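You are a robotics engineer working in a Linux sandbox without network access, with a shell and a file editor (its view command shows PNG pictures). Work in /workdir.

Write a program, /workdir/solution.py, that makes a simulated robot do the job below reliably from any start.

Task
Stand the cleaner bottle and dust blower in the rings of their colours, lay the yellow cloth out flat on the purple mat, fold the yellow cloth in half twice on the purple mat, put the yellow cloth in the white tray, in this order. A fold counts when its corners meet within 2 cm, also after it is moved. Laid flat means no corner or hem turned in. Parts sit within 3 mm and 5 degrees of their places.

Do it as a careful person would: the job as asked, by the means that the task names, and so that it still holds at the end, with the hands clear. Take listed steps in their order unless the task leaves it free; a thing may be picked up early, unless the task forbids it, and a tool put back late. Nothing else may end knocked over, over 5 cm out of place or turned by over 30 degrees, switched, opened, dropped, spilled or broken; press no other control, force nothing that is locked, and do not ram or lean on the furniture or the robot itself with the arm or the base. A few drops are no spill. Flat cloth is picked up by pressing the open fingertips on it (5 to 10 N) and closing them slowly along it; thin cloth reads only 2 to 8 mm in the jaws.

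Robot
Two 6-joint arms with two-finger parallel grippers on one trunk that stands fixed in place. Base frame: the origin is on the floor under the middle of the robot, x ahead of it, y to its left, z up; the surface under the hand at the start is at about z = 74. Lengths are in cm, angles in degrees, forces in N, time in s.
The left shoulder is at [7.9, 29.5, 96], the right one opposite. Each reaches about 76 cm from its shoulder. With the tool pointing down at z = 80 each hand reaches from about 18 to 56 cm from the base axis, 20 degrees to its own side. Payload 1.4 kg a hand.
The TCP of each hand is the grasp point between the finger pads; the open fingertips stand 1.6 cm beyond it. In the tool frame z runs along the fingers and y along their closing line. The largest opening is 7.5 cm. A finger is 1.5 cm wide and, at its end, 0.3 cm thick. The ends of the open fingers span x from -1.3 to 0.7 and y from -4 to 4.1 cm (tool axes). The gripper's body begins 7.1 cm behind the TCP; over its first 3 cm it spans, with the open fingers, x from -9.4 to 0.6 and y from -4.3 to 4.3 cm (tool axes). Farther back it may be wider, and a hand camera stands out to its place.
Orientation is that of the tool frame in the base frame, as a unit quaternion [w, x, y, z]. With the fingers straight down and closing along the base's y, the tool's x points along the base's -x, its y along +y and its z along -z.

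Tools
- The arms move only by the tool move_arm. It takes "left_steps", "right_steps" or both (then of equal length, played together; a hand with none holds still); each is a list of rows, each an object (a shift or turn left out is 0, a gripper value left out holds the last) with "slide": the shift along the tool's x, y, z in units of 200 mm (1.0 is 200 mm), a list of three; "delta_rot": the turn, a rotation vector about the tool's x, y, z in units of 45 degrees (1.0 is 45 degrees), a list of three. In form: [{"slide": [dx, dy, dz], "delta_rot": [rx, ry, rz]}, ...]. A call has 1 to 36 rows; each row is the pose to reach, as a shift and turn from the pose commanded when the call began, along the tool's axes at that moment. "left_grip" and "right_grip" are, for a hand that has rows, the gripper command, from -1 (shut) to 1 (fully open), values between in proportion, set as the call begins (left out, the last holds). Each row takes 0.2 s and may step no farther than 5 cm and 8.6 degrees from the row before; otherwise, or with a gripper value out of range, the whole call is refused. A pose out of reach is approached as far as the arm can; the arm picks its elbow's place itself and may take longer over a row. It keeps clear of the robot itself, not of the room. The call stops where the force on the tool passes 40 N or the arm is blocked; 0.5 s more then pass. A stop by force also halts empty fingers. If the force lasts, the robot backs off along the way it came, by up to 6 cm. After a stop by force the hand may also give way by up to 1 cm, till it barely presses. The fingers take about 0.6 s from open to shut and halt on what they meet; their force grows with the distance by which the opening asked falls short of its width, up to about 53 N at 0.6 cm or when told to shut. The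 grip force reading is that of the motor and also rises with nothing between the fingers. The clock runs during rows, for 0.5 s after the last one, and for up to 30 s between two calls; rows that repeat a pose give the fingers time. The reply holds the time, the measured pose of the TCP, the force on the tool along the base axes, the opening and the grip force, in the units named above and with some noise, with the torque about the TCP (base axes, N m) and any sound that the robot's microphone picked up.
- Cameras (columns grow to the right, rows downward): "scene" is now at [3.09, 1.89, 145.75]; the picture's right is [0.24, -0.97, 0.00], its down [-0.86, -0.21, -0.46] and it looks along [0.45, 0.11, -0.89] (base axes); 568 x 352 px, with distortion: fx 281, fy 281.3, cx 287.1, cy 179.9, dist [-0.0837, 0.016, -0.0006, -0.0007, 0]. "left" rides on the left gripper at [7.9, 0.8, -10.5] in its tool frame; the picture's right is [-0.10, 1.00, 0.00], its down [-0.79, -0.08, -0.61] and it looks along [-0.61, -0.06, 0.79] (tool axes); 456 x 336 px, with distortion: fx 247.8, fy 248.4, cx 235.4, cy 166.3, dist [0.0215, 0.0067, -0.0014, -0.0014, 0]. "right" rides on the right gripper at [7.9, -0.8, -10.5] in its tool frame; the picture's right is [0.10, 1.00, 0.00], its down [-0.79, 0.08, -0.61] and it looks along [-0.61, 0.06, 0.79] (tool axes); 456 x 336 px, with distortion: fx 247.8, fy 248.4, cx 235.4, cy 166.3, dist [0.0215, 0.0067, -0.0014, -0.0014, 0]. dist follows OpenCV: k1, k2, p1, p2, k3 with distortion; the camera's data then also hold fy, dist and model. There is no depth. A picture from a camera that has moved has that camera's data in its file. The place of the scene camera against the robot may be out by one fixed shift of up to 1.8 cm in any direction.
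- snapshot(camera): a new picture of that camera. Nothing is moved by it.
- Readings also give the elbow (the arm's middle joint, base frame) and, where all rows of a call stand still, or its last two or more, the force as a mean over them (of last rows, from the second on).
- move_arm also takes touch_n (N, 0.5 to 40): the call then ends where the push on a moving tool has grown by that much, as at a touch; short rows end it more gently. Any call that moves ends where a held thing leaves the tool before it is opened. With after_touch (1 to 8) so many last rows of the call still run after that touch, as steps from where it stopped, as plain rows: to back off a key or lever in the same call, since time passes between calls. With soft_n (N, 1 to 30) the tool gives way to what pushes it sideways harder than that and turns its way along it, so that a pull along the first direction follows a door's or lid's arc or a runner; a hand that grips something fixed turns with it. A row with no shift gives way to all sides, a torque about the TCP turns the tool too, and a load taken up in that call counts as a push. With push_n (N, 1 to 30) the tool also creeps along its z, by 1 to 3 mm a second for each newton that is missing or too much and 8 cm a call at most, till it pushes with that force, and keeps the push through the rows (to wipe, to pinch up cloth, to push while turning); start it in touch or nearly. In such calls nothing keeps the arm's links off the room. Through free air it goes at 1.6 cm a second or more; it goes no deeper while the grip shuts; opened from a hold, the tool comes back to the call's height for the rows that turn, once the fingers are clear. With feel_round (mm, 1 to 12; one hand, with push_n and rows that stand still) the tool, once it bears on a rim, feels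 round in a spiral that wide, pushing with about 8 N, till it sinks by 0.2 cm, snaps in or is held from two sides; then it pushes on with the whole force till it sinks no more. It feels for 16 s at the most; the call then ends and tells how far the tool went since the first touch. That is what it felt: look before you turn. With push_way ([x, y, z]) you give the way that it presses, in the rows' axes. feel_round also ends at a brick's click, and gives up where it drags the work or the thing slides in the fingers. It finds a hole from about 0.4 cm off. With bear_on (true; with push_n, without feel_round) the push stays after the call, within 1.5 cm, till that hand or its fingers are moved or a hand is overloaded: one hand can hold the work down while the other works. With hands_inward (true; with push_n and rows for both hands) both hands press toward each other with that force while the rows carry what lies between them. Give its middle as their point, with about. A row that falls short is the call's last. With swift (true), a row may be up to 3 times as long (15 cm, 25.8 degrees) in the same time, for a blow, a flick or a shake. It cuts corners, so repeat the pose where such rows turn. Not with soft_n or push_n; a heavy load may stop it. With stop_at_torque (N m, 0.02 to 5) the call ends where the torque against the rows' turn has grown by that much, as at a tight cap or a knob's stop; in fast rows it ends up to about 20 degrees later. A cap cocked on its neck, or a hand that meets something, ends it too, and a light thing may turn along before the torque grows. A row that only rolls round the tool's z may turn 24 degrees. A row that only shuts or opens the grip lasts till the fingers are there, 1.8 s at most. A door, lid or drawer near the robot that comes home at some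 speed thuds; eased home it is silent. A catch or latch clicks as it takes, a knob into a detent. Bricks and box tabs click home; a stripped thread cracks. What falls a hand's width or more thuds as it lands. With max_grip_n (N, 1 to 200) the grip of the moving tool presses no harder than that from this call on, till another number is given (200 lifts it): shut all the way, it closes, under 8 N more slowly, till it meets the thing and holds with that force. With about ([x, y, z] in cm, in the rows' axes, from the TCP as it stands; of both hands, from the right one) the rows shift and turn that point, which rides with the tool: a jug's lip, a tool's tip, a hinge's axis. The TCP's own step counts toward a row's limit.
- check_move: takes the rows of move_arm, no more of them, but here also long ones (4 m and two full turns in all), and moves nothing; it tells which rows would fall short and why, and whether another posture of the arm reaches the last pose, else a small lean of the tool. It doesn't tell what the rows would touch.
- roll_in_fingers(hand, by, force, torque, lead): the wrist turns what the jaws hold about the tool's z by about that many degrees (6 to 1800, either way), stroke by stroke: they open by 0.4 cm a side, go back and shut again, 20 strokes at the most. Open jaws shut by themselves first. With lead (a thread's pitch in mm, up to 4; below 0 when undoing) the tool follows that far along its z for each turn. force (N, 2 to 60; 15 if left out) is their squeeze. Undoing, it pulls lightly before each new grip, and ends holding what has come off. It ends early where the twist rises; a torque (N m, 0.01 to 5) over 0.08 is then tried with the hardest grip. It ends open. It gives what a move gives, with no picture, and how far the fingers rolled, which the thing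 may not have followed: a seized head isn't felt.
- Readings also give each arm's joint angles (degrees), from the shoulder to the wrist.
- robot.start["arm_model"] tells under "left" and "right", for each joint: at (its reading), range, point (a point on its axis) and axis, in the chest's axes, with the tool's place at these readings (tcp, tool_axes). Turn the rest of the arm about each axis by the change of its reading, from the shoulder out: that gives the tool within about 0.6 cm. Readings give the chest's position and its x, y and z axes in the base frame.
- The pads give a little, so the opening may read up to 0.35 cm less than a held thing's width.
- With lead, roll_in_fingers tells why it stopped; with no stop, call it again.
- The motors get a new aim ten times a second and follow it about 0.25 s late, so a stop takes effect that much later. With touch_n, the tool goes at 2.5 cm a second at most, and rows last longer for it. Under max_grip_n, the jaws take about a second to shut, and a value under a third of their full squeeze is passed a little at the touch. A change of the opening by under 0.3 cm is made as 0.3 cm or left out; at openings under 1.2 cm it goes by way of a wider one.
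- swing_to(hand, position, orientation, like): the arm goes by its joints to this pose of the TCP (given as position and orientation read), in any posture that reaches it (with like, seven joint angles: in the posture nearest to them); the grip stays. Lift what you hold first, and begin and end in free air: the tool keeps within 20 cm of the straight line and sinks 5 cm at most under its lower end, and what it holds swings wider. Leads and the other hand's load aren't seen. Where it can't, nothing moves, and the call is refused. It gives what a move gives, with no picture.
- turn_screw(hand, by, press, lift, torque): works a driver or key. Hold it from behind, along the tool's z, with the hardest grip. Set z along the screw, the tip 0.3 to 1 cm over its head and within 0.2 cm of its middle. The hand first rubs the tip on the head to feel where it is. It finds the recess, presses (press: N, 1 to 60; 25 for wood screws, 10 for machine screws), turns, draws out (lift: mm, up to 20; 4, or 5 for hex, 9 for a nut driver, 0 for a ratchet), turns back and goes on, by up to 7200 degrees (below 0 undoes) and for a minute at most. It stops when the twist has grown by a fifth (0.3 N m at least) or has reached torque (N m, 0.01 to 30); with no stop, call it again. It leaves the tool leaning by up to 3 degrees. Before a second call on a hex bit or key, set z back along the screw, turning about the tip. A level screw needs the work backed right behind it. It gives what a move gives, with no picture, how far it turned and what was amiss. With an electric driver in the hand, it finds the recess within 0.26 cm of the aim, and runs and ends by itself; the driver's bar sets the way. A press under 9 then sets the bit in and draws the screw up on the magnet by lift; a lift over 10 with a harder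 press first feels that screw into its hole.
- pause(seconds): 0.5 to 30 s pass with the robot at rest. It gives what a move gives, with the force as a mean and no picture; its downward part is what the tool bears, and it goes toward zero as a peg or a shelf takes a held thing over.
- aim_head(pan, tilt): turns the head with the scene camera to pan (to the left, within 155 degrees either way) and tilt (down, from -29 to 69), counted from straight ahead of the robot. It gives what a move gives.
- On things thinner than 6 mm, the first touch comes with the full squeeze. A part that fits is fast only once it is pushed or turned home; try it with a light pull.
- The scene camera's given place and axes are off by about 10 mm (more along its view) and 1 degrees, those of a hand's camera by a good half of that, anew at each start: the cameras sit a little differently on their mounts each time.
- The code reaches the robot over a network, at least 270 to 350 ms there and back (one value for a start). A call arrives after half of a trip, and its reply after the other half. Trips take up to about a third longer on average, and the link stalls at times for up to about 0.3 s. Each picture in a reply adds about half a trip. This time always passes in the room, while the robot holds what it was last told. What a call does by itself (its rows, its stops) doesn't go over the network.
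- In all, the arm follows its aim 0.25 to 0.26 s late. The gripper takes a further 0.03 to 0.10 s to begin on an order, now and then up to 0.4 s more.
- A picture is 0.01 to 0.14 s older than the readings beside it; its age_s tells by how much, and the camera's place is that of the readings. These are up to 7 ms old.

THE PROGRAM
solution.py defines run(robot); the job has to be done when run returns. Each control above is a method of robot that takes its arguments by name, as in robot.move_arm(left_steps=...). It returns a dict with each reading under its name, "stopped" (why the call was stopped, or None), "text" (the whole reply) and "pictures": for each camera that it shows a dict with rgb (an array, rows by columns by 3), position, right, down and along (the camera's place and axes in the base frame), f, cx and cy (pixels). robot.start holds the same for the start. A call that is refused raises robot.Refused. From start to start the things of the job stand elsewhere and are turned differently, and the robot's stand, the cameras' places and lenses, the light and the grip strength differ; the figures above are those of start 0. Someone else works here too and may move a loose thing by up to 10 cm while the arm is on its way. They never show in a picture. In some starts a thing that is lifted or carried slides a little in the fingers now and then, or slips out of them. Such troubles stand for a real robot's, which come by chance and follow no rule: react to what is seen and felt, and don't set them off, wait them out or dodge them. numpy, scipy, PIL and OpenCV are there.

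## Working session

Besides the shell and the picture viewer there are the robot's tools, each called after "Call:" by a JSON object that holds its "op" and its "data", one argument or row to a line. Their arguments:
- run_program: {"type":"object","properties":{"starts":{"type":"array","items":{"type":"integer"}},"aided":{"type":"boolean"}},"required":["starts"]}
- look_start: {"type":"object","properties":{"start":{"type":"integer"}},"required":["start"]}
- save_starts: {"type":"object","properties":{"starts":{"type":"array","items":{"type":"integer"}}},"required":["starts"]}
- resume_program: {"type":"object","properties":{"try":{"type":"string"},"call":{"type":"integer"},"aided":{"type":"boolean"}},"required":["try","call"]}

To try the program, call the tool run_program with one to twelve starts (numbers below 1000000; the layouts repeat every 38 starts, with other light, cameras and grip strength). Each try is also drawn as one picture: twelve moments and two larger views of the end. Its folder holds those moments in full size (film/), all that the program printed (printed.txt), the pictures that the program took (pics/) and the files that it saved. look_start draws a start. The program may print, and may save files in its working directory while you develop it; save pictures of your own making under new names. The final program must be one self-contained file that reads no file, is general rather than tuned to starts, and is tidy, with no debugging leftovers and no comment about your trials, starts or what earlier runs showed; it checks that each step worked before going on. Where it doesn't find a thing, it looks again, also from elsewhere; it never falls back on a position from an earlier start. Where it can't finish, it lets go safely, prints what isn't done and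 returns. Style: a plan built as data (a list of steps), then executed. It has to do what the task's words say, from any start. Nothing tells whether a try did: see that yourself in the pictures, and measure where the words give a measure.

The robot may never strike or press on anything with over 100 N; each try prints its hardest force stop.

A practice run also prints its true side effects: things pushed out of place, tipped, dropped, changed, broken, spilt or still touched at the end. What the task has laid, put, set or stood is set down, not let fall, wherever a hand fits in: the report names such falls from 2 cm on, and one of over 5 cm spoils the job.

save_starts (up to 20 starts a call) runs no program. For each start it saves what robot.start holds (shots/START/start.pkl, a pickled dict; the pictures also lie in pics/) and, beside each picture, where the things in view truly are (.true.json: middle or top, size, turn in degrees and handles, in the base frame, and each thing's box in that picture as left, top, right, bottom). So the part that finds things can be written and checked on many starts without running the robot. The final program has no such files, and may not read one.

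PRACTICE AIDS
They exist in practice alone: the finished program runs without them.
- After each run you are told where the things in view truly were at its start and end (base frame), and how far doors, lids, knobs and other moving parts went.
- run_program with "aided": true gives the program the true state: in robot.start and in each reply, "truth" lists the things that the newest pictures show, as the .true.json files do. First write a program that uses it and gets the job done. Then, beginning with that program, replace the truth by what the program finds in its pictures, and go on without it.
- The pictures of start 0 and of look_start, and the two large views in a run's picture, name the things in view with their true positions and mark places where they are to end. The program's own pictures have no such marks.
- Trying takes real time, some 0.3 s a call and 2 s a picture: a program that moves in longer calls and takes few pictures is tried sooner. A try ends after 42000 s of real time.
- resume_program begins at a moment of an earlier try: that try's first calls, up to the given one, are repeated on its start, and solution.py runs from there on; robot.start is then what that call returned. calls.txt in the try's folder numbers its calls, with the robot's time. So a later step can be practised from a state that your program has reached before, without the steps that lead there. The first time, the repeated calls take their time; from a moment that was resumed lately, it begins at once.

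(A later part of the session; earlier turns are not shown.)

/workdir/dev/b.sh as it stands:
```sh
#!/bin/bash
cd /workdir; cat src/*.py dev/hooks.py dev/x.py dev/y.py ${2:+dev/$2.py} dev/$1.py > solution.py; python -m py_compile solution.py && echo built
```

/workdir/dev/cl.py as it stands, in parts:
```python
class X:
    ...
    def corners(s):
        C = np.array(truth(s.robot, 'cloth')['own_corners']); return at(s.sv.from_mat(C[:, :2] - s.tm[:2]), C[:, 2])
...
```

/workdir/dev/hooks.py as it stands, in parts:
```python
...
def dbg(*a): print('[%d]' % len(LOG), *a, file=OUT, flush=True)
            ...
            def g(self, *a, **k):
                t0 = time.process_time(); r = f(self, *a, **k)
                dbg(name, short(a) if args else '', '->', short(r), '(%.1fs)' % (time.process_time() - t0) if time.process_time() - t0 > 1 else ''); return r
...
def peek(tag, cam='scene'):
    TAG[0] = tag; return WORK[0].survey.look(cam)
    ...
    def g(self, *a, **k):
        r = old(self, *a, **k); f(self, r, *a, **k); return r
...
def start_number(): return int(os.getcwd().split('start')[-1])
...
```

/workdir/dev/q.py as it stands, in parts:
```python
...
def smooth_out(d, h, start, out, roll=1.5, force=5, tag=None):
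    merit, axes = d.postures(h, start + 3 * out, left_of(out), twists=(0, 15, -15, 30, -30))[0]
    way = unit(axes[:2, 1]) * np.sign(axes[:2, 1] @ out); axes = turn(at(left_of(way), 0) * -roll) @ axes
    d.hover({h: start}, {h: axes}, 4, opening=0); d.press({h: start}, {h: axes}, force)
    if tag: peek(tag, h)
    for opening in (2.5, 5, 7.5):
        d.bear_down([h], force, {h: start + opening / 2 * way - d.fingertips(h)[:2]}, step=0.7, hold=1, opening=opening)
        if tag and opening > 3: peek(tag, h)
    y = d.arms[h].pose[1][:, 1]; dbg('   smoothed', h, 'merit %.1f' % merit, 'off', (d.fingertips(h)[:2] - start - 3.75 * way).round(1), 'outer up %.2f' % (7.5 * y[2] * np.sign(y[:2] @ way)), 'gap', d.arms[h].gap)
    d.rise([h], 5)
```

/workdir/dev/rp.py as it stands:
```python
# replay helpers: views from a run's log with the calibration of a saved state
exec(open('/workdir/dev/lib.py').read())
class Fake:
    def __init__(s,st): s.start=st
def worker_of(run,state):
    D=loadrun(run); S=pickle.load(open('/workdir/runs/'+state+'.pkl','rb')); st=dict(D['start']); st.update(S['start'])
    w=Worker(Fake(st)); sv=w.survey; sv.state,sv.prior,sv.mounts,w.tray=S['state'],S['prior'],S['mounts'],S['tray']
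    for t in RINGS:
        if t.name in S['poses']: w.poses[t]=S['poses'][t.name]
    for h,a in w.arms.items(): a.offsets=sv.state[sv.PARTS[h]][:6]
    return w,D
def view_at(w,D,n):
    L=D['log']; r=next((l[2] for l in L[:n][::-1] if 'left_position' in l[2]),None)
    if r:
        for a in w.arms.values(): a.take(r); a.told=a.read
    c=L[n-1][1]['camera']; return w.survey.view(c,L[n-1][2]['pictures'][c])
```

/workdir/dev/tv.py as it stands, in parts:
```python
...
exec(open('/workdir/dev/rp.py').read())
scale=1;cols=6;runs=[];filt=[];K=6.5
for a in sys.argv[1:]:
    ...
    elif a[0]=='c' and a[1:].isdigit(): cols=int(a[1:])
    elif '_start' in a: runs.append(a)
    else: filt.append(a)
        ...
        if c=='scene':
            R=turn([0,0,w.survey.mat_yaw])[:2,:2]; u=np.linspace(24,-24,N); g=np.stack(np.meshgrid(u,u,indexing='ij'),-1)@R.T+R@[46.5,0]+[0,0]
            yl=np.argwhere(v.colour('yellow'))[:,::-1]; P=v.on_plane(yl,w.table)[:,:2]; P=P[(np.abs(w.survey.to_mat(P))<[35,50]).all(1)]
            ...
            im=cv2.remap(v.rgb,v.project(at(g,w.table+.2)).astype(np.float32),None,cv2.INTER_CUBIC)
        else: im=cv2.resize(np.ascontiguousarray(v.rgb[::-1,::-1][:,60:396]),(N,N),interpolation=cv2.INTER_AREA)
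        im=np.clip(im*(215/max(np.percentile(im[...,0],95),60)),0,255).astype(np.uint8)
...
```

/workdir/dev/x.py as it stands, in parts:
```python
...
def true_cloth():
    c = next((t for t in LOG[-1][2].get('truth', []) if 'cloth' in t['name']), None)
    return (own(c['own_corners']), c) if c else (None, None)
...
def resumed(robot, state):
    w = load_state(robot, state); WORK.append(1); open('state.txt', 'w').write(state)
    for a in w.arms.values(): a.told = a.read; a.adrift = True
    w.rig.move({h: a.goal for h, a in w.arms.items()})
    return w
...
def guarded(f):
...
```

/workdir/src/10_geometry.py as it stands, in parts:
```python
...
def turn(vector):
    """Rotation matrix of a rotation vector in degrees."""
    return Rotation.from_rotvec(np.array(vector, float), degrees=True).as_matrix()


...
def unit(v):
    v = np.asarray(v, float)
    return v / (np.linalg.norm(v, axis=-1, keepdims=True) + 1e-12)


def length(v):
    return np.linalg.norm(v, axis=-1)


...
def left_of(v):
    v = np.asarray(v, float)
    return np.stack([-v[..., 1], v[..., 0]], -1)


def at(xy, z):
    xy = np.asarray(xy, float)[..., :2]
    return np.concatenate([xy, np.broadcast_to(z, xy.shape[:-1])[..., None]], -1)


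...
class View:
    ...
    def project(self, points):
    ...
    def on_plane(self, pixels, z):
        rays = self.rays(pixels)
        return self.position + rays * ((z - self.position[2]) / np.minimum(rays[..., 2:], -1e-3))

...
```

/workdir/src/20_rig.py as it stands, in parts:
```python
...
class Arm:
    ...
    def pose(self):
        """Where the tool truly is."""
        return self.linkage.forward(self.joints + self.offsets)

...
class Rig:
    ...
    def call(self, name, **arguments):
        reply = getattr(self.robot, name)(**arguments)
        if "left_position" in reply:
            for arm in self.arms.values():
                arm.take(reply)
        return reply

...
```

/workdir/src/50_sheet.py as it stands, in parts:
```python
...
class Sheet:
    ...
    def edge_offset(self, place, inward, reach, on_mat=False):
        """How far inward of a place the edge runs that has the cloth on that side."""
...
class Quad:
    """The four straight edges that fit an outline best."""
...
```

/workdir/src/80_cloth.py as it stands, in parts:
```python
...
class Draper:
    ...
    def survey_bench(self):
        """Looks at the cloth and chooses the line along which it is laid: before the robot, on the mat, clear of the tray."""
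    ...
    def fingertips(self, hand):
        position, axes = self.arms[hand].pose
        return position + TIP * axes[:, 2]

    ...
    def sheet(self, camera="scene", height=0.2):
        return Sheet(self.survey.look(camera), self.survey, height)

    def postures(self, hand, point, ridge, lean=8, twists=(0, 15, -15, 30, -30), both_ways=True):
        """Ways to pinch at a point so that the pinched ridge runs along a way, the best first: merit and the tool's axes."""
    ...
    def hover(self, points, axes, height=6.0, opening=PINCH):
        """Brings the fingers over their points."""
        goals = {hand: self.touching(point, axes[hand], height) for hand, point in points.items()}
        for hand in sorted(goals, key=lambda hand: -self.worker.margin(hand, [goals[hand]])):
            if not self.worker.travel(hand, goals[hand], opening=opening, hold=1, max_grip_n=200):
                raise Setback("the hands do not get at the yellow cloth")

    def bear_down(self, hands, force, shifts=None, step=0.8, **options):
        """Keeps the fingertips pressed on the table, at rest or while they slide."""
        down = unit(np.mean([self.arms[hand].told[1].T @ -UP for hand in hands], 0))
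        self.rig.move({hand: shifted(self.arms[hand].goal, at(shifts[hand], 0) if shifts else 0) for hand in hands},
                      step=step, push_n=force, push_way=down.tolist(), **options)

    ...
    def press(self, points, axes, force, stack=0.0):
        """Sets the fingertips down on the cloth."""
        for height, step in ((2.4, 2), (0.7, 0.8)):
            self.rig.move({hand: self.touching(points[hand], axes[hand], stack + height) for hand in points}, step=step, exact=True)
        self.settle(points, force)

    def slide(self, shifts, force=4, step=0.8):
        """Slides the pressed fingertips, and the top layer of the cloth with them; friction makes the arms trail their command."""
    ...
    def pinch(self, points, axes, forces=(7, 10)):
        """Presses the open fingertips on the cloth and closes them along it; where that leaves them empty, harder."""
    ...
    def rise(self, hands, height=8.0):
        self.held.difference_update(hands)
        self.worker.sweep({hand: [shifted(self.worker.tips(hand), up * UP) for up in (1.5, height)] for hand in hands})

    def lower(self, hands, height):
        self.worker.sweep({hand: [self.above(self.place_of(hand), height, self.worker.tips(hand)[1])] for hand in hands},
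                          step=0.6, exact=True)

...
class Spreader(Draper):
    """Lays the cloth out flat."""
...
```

View /workdir/view/a.png

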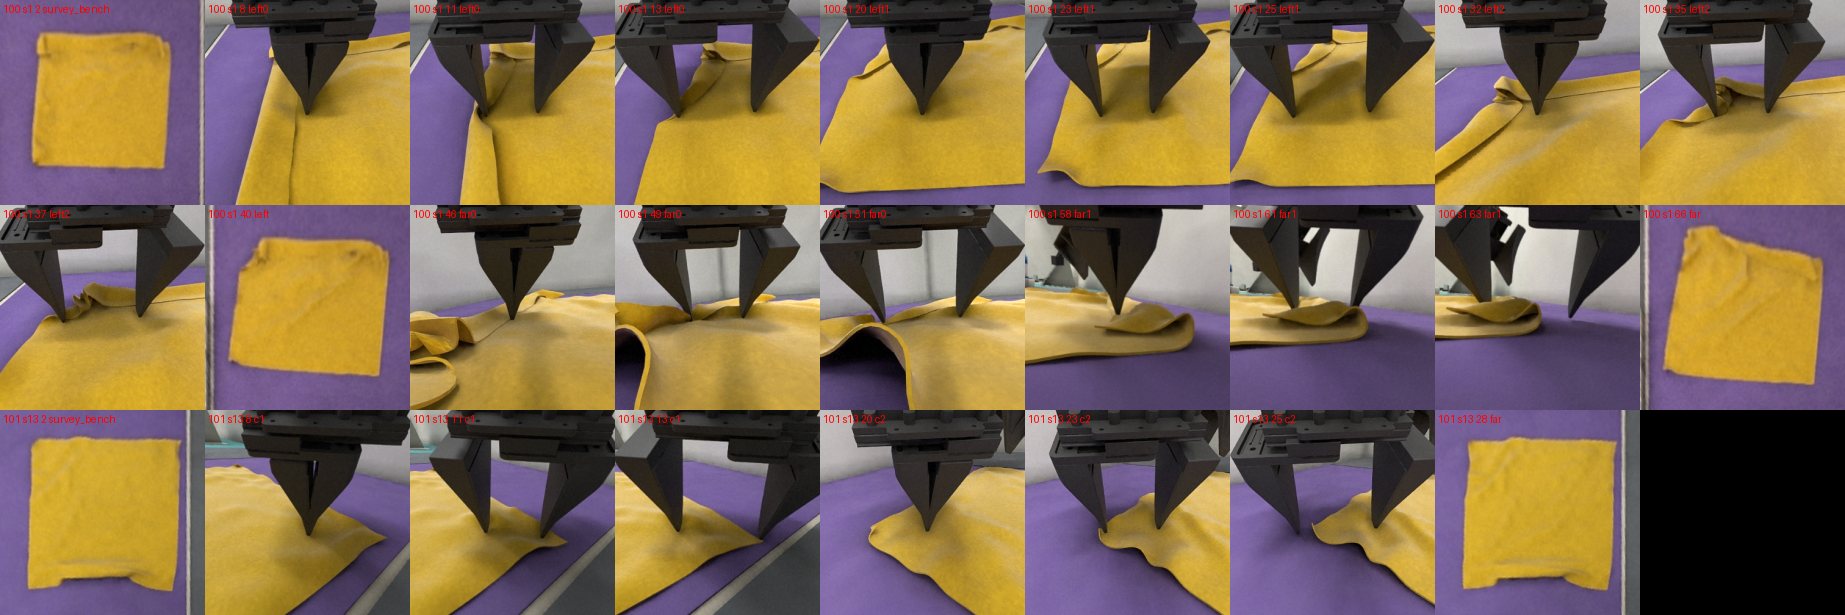

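```bash
cd /workdir && cat > dev/e64.py <<'EOF'
def go(robot):
    w = resumed(robot, '089_start%d/stood' % start_number()); d = Spreader(w); sheet = d.survey_bench(); q = Quad(sheet, 0); h = 'left'
    out = unit(q.corners[2] - q.middle)
    def tip():
        C = true_cloth()[0]; return C[length(C[:, :2] - q.corners[2]).argmin(), :2]
    side = d.postures(h, tip(), left_of(out), twists=(0, 15, -15, 30, -30))[0][1]
    def show(tag):
        d.hover({h: tip() - 0.5 * out}, {h: side}, 3, opening=7.5); peek(tag, h); peek(tag); C = true_cloth()[0]; dbg('>>', tag, C[length(C[:, :2] - q.corners[2]).argmin()])
    show('begin')
    p = tip() - 3.5 * out; d.hover({h: p}, {h: side}, 4, opening=0); d.press({h: p}, {h: side}, 5); d.bear_down([h], 5, hold=4, opening=7.0); peek('iron', h); peek('iron')
    w.rig.call('pause', seconds=30); d.rise([h], 4); show('pressed')
    p = tip() - 3.3 * out; merit, ax = d.postures(h, p, out)[0]; dbg('merit', merit)
    d.hover({h: p}, {h: ax}, 4); d.pinch({h: p}, {h: ax}); peek('bis', h); d.lower([h], 0.3); d.bear_down([h], 5, hold=3); d.bear_down([h], 5, hold=5, opening=4.6); d.slide({h: 1.5 * out}); d.rise([h], 4); show('bisector')
    p = tip() - 2.6 * out
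    d.hover({h: p}, {h: side}, 4); d.press({h: p}, {h: side}, 6); peek('acr', h); d.bear_down([h], 6, hold=7, opening=0.6); peek('acr', h); d.bear_down([h], 5, hold=5, opening=4.8); d.rise([h], 4); show('across')
run = guarded(go)
EOF
dev/b.sh e64 q
```

```text
built
```

Call:
{"op": "resume_program", "data": {
  "try": "089_start13",
  "call": 189,
  "aided": true
}}

```text
start 13: the program ran to its end; ended at 580 s after 57 calls; force stops 0; side effects: none; picture: runs/102_start13/film.png
truly, at the start (base frame, cm): blue screen cleaner bottle middle [42.1, 4.7, 81.2], turned -74.0 degrees; red dust blower middle [52.4, 14.5, 80.4], turned 80.0 degrees; yellow cloth middle [39.1, -29.8, 75.9], its own corners [[33.8, -26.7, 74.1], [32.7, -36.9, 74.1], [44.0, -30.2, 74.1], [38.2, -20.1, 74.1]], 26% lying open; purple mat top [54.6, 8.6, 74.0], turned -90.0 degrees; white tray top [36.8, 46.9, 74.4], turned -90.0 degrees; white tray middle [40.6, 46.9, 75.8], turned -90.0 degrees
truly, at the end (base frame, cm): blue screen cleaner bottle middle [53.2, 51.9, 81.6], turned -13.0 degrees; red dust blower middle [53.1, 41.8, 80.8], turned 143.0 degrees; yellow cloth middle [48.3, 5.5, 74.2], its own corners [[64.7, -12.4, 74.5], [30.1, -10.9, 74.3], [32.0, 23.8, 74.6], [64.5, 20.8, 75.2]], 96% lying open; purple mat top [54.6, 8.6, 74.0], turned -90.0 degrees; white tray top [36.8, 46.9, 74.4], turned -90.0 degrees; white tray middle [40.6, 46.9, 75.8], turned -90.0 degrees
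```

```bash
cd /workdir; R=$(ls runs | tail -1); for r in $R; do grep -v "posture\|hems" runs/$r/dbg.txt | cut -c1-200; done; python dev/tv.py x1.1 c4 $R :left
```

```text
[2]   <survey_bench> t=455 open 0.94 top 2.5 (62.7 -14.6 0.7) (27.6 -12.3 0.3) (28.0 21.4 0.2) (61.5 19.1 1.2) sides [35.2 33.7 33.6 33.7]
[5]   <begin> t=460 open 0.94 top 2.5 (62.7 -14.6 0.7) (27.6 -12.3 0.3) (28.0 21.4 0.2) (61.5 19.1 1.2) sides [35.2 33.7 33.6 33.7]
[5] >> begin [61.52 19.13  1.2 ]
[13]   <iron> t=472 open 0.95 top 2.5 (63.0 -14.3 0.4) (27.7 -12.1 0.3) (28.6 21.8 0.1) (62.6 19.7 1.3) sides [35.4 33.9 34.1 34. ]
[18]   <pressed> t=507 open 0.95 top 2.5 (63.0 -14.3 0.5) (27.7 -12.1 0.3) (28.6 21.8 0.2) (62.6 19.6 1.3) sides [35.4 33.9 34.1 33.9]
[18] >> pressed [62.62 19.63  1.3 ]
[18] merit 1.27
[32]    pinched left [60.2 13.1] yaw 44 lean 31 gap 0.23
[44]   <bisector> t=559 open 0.93 top 1.6 (64.4 -11.9 0.5) (29.1 -11.4 0.3) (31.9 23.7 0.5) (63.3 20.7 1.2) sides [35.3 35.2 31.5 32.6]
[44] >> bisector [63.32 20.73  1.2 ]
[57]   <across> t=579 open 0.96 top 1.2 (64.5 -12.3 0.5) (29.9 -10.7 0.3) (31.8 24.0 0.6) (64.3 20.9 1.2) sides [34.6 34.8 32.6 33.2]
[57] >> across [64.32 20.93  1.2 ]
[57] == END t=579
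```

View /workdir/view/a.png

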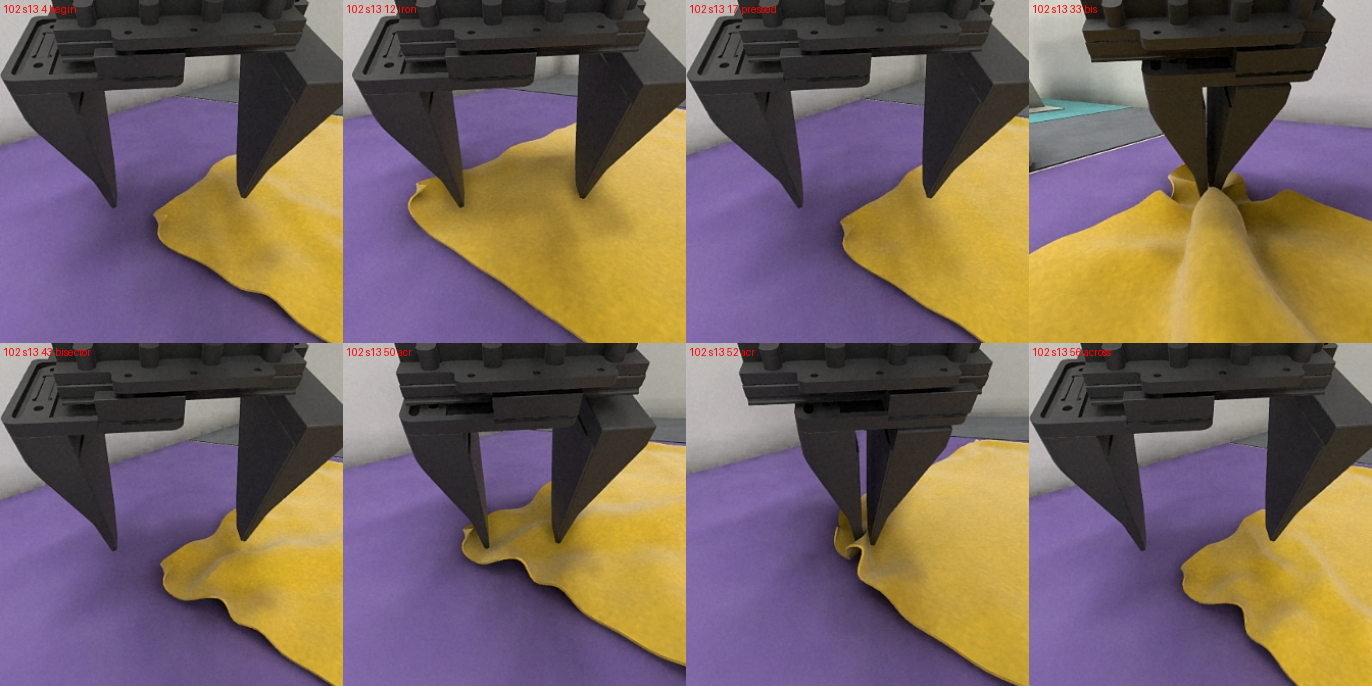

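```bash
cd /workdir && cat >> dev/q.py <<'EOF'
def iron_corner(d, h, q, k, roll=2.5, force=5, tag=None, aside=0, depth=6.5):
    hems = q.hems(k); out = -unit(hems.sum(0)); corner = q.corners[k]
    merit, axes = d.postures(h, corner - 3 * out, left_of(out), lean=0, twists=(0, 15, -15, 30, -30))[0]
    way = unit(axes[:2, 1]) * np.sign(axes[:2, 1] @ out); axes = turn(at(left_of(way), 0) * -roll) @ axes
    d.hover({h: corner - depth * way}, {h: axes}, 5, opening=0); close = d.sheet(h)
    shift = sum(hems[1 - i] * close.edge_offset(corner + 4 * hems[i], hems[1 - i], 2.5) for i in (0, 1)); corner = corner + shift
    low = 0.7 * np.clip(-axes[2, 0] * 8, -1, 1) * axes[:2, 0]; start = corner - depth * way - low + aside * left_of(way)
    d.press({h: start}, {h: axes}, force)
    for opening in (2.5, 5, 6.2, 7.5):
        d.bear_down([h], force, {h: start + opening / 2 * way - d.fingertips(h)[:2]}, step=0.7, hold=1, opening=opening)
        if tag and opening > 3: peek(tag, h)
    y = d.arms[h].pose[1][:, 1]; dbg('   ironed', h, 'merit %.1f lean %.0f' % (merit, math.degrees(math.acos(-axes[2, 2]))), 'shift', shift.round(1), 'off', ((d.fingertips(h)[:2] - start - 3.75 * way) @ np.c_[way, left_of(way)]).round(1), 'outer up %.2f' % (7.5 * y[2] * np.sign(y[:2] @ way)))
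    d.rise([h], 5)
    if tag: peek(tag, h); peek(tag)
EOF
cat > dev/e65.py <<'EOF'
def go(robot):
    w = resumed(robot, '089_start%d/stood' % start_number()); d = Spreader(w); sheet = d.survey_bench(); q = Quad(sheet, 0); h = 'left'
    for i, aside in enumerate((0, 0.6, -0.6)): iron_corner(d, h, q, 2, tag='p%d' % i, aside=aside)
    iron_corner(d, h, q, 3, tag='near')
run = guarded(go)
EOF
dev/b.sh e65 q
```

```text
built
```

Call:
{"op": "resume_program", "data": {
  "try": "089_start13",
  "call": 189,
  "aided": true
}}

```text
start 13: the program ran to its end; ended at 538 s after 66 calls; force stops 0; side effects: none; picture: runs/103_start13/film.png
truly, at the start (base frame, cm): blue screen cleaner bottle middle [42.1, 4.7, 81.2], turned -74.0 degrees; red dust blower middle [52.4, 14.5, 80.4], turned 80.0 degrees; yellow cloth middle [39.1, -29.8, 75.9], its own corners [[33.8, -26.7, 74.1], [32.7, -36.9, 74.1], [44.0, -30.2, 74.1], [38.2, -20.1, 74.1]], 26% lying open; purple mat top [54.6, 8.6, 74.0], turned -90.0 degrees; white tray top [36.8, 46.9, 74.4], turned -90.0 degrees; white tray middle [40.6, 46.9, 75.8], turned -90.0 degrees
truly, at the end (base frame, cm): blue screen cleaner bottle middle [53.2, 51.9, 81.6], turned -13.0 degrees; red dust blower middle [53.1, 41.8, 80.8], turned 143.0 degrees; yellow cloth middle [45.8, 3.4, 74.3], its own corners [[62.9, -14.7, 74.7], [27.8, -12.5, 74.3], [28.5, 21.1, 74.4], [62.7, 18.2, 75.4]], 92% lying open; purple mat top [54.6, 8.6, 74.0], turned -90.0 degrees; white tray middle [40.6, 46.9, 75.8], turned -90.0 degrees
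```

```bash
cd /workdir; R=$(ls runs | tail -1); for r in $R; do grep -v "posture\|hems" runs/$r/dbg.txt | cut -c1-200; done; python dev/tv.py x.75 c8 $R p0:left p1:left p2:left near:left
```

```text
[2]   <survey_bench> t=455 open 0.94 top 2.5 (62.7 -14.6 0.7) (27.6 -12.3 0.3) (28.0 21.4 0.2) (61.5 19.1 1.2) sides [35.2 33.7 33.6 33.7]
[15]    ironed left merit 1.1 lean 24 shift [ 0.2 -0.1] off [-0.1 -0.2] outer up -0.00
[18]   <p0> t=476 open 0.93 top 2.5 (62.7 -14.6 0.7) (27.6 -12.3 0.3) (28.0 21.4 0.2) (62.7 19.3 1.5) sides [35.2 33.7 34.8 33.9]
[31]    ironed left merit 1.1 lean 24 shift [ 0.5 -0.7] off [-0.2 -0.1] outer up 0.20
[34]   <p1> t=496 open 0.93 top 2.5 (62.7 -14.6 0.7) (27.6 -12.3 0.3) (28.0 21.4 0.2) (62.5 18.8 1.5) sides [35.2 33.7 34.6 33.4]
[47]    ironed left merit 1.1 lean 24 shift [ 0.2 -1.3] off [-0.1 -0.1] outer up 0.09
[50]   <p2> t=515 open 0.92 top 2.5 (62.7 -14.6 0.7) (27.6 -12.3 0.3) (28.0 21.4 0.2) (62.5 18.3 1.4) sides [35.2 33.7 34.7 32.9]
[63]    ironed left merit 1.5 lean 2 shift [-0.8  0.1] off [-0.3 -0.1] outer up 0.14
[66]   <near> t=537 open 0.92 top 2.5 (62.7 -14.6 0.7) (27.6 -12.3 0.3) (28.3 21.3 0.4) (62.5 18.3 1.4) sides [35.2 33.6 34.3 32.9]
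[66] == END t=537
```

View /workdir/view/a.png

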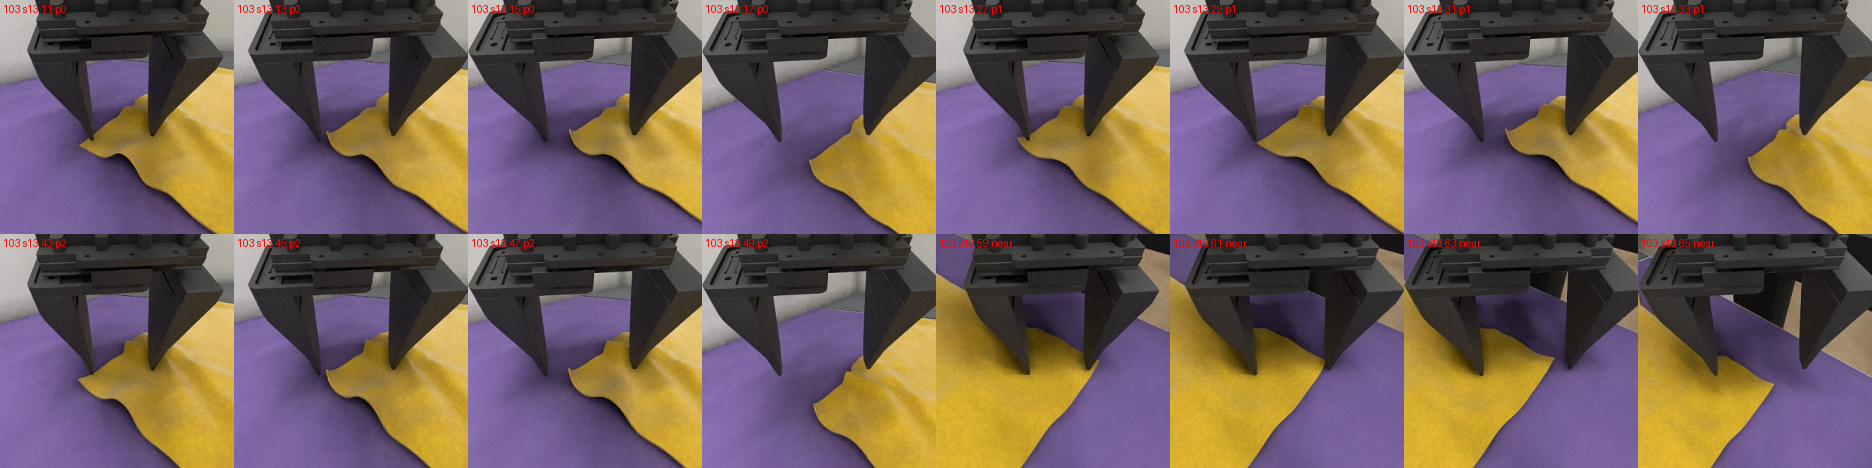

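```bash
cd /workdir && python - <<'EOF'
s=open('dev/tv.py').read()
s=s.replace("scale=1;cols=6;","scale=1;cols=6;MARK=False;W=24;").replace("    elif '_start' in a","    elif a=='mark': MARK=True\n    elif a[0]=='w' and a[1:].isdigit(): W=int(a[1:])\n    elif '_start' in a").replace("np.linspace(24,-24,N)","np.linspace(W,-W,N)")
s=s.replace("        else: im=cv2.resize","""            T=L[n-1][2].get('truth',[]); cl=next((t for t in T if 'cloth' in t['name']),None); tm=next((t for l in [D['start']]+[x[2] for x in L] for t in l.get('truth',[]) if 'mat' in t['name'] and 'top' in t),None)
            if MARK and cl:
                for C in np.array(cl['own_corners']):
                    p=at(C[:2]-tm['top'][:2]+w.survey.mat_middle,C[2]-74+w.table); xy=v.on_plane(v.project(p[None]),w.table+.2)[0,:2]; r,cc=(W-(xy-g.mean((0,1)))@R)/(2*W)*N
                    cv2.circle(im,(int(cc),int(r)),4,(255,0,0) if C[2]>74.25 else (0,0,255),1)
        else: im=cv2.resize""")
open('dev/tv.py','w').write(s)
EOF
A=""; for s in 1 2 3 5 8 9 12 13 17 21 27 34; do n=$(grep -B6 -- "-- lay_forward" runs/089_start$s/dbg.txt | grep "<open_out>" | sed 's/^\[\([0-9]*\)\].*/\1/' | paste -sd,); [ -n "$n" ] && A="$A 089_start$s:$n"; done; echo $A; python dev/tv.py x1 c6 w30 mark $A
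```

```text
089_start1:98,113 089_start2:121,186,201 089_start3:99,114 089_start5:99,121 089_start8:109,124,156,171,196,211 089_start9:98,113 089_start13:99,114,140,155,245,260,288,303 089_start17:98,113 089_start21:116,131 089_start27:107,122,148,173,188 089_start34:107,122,190,205
```

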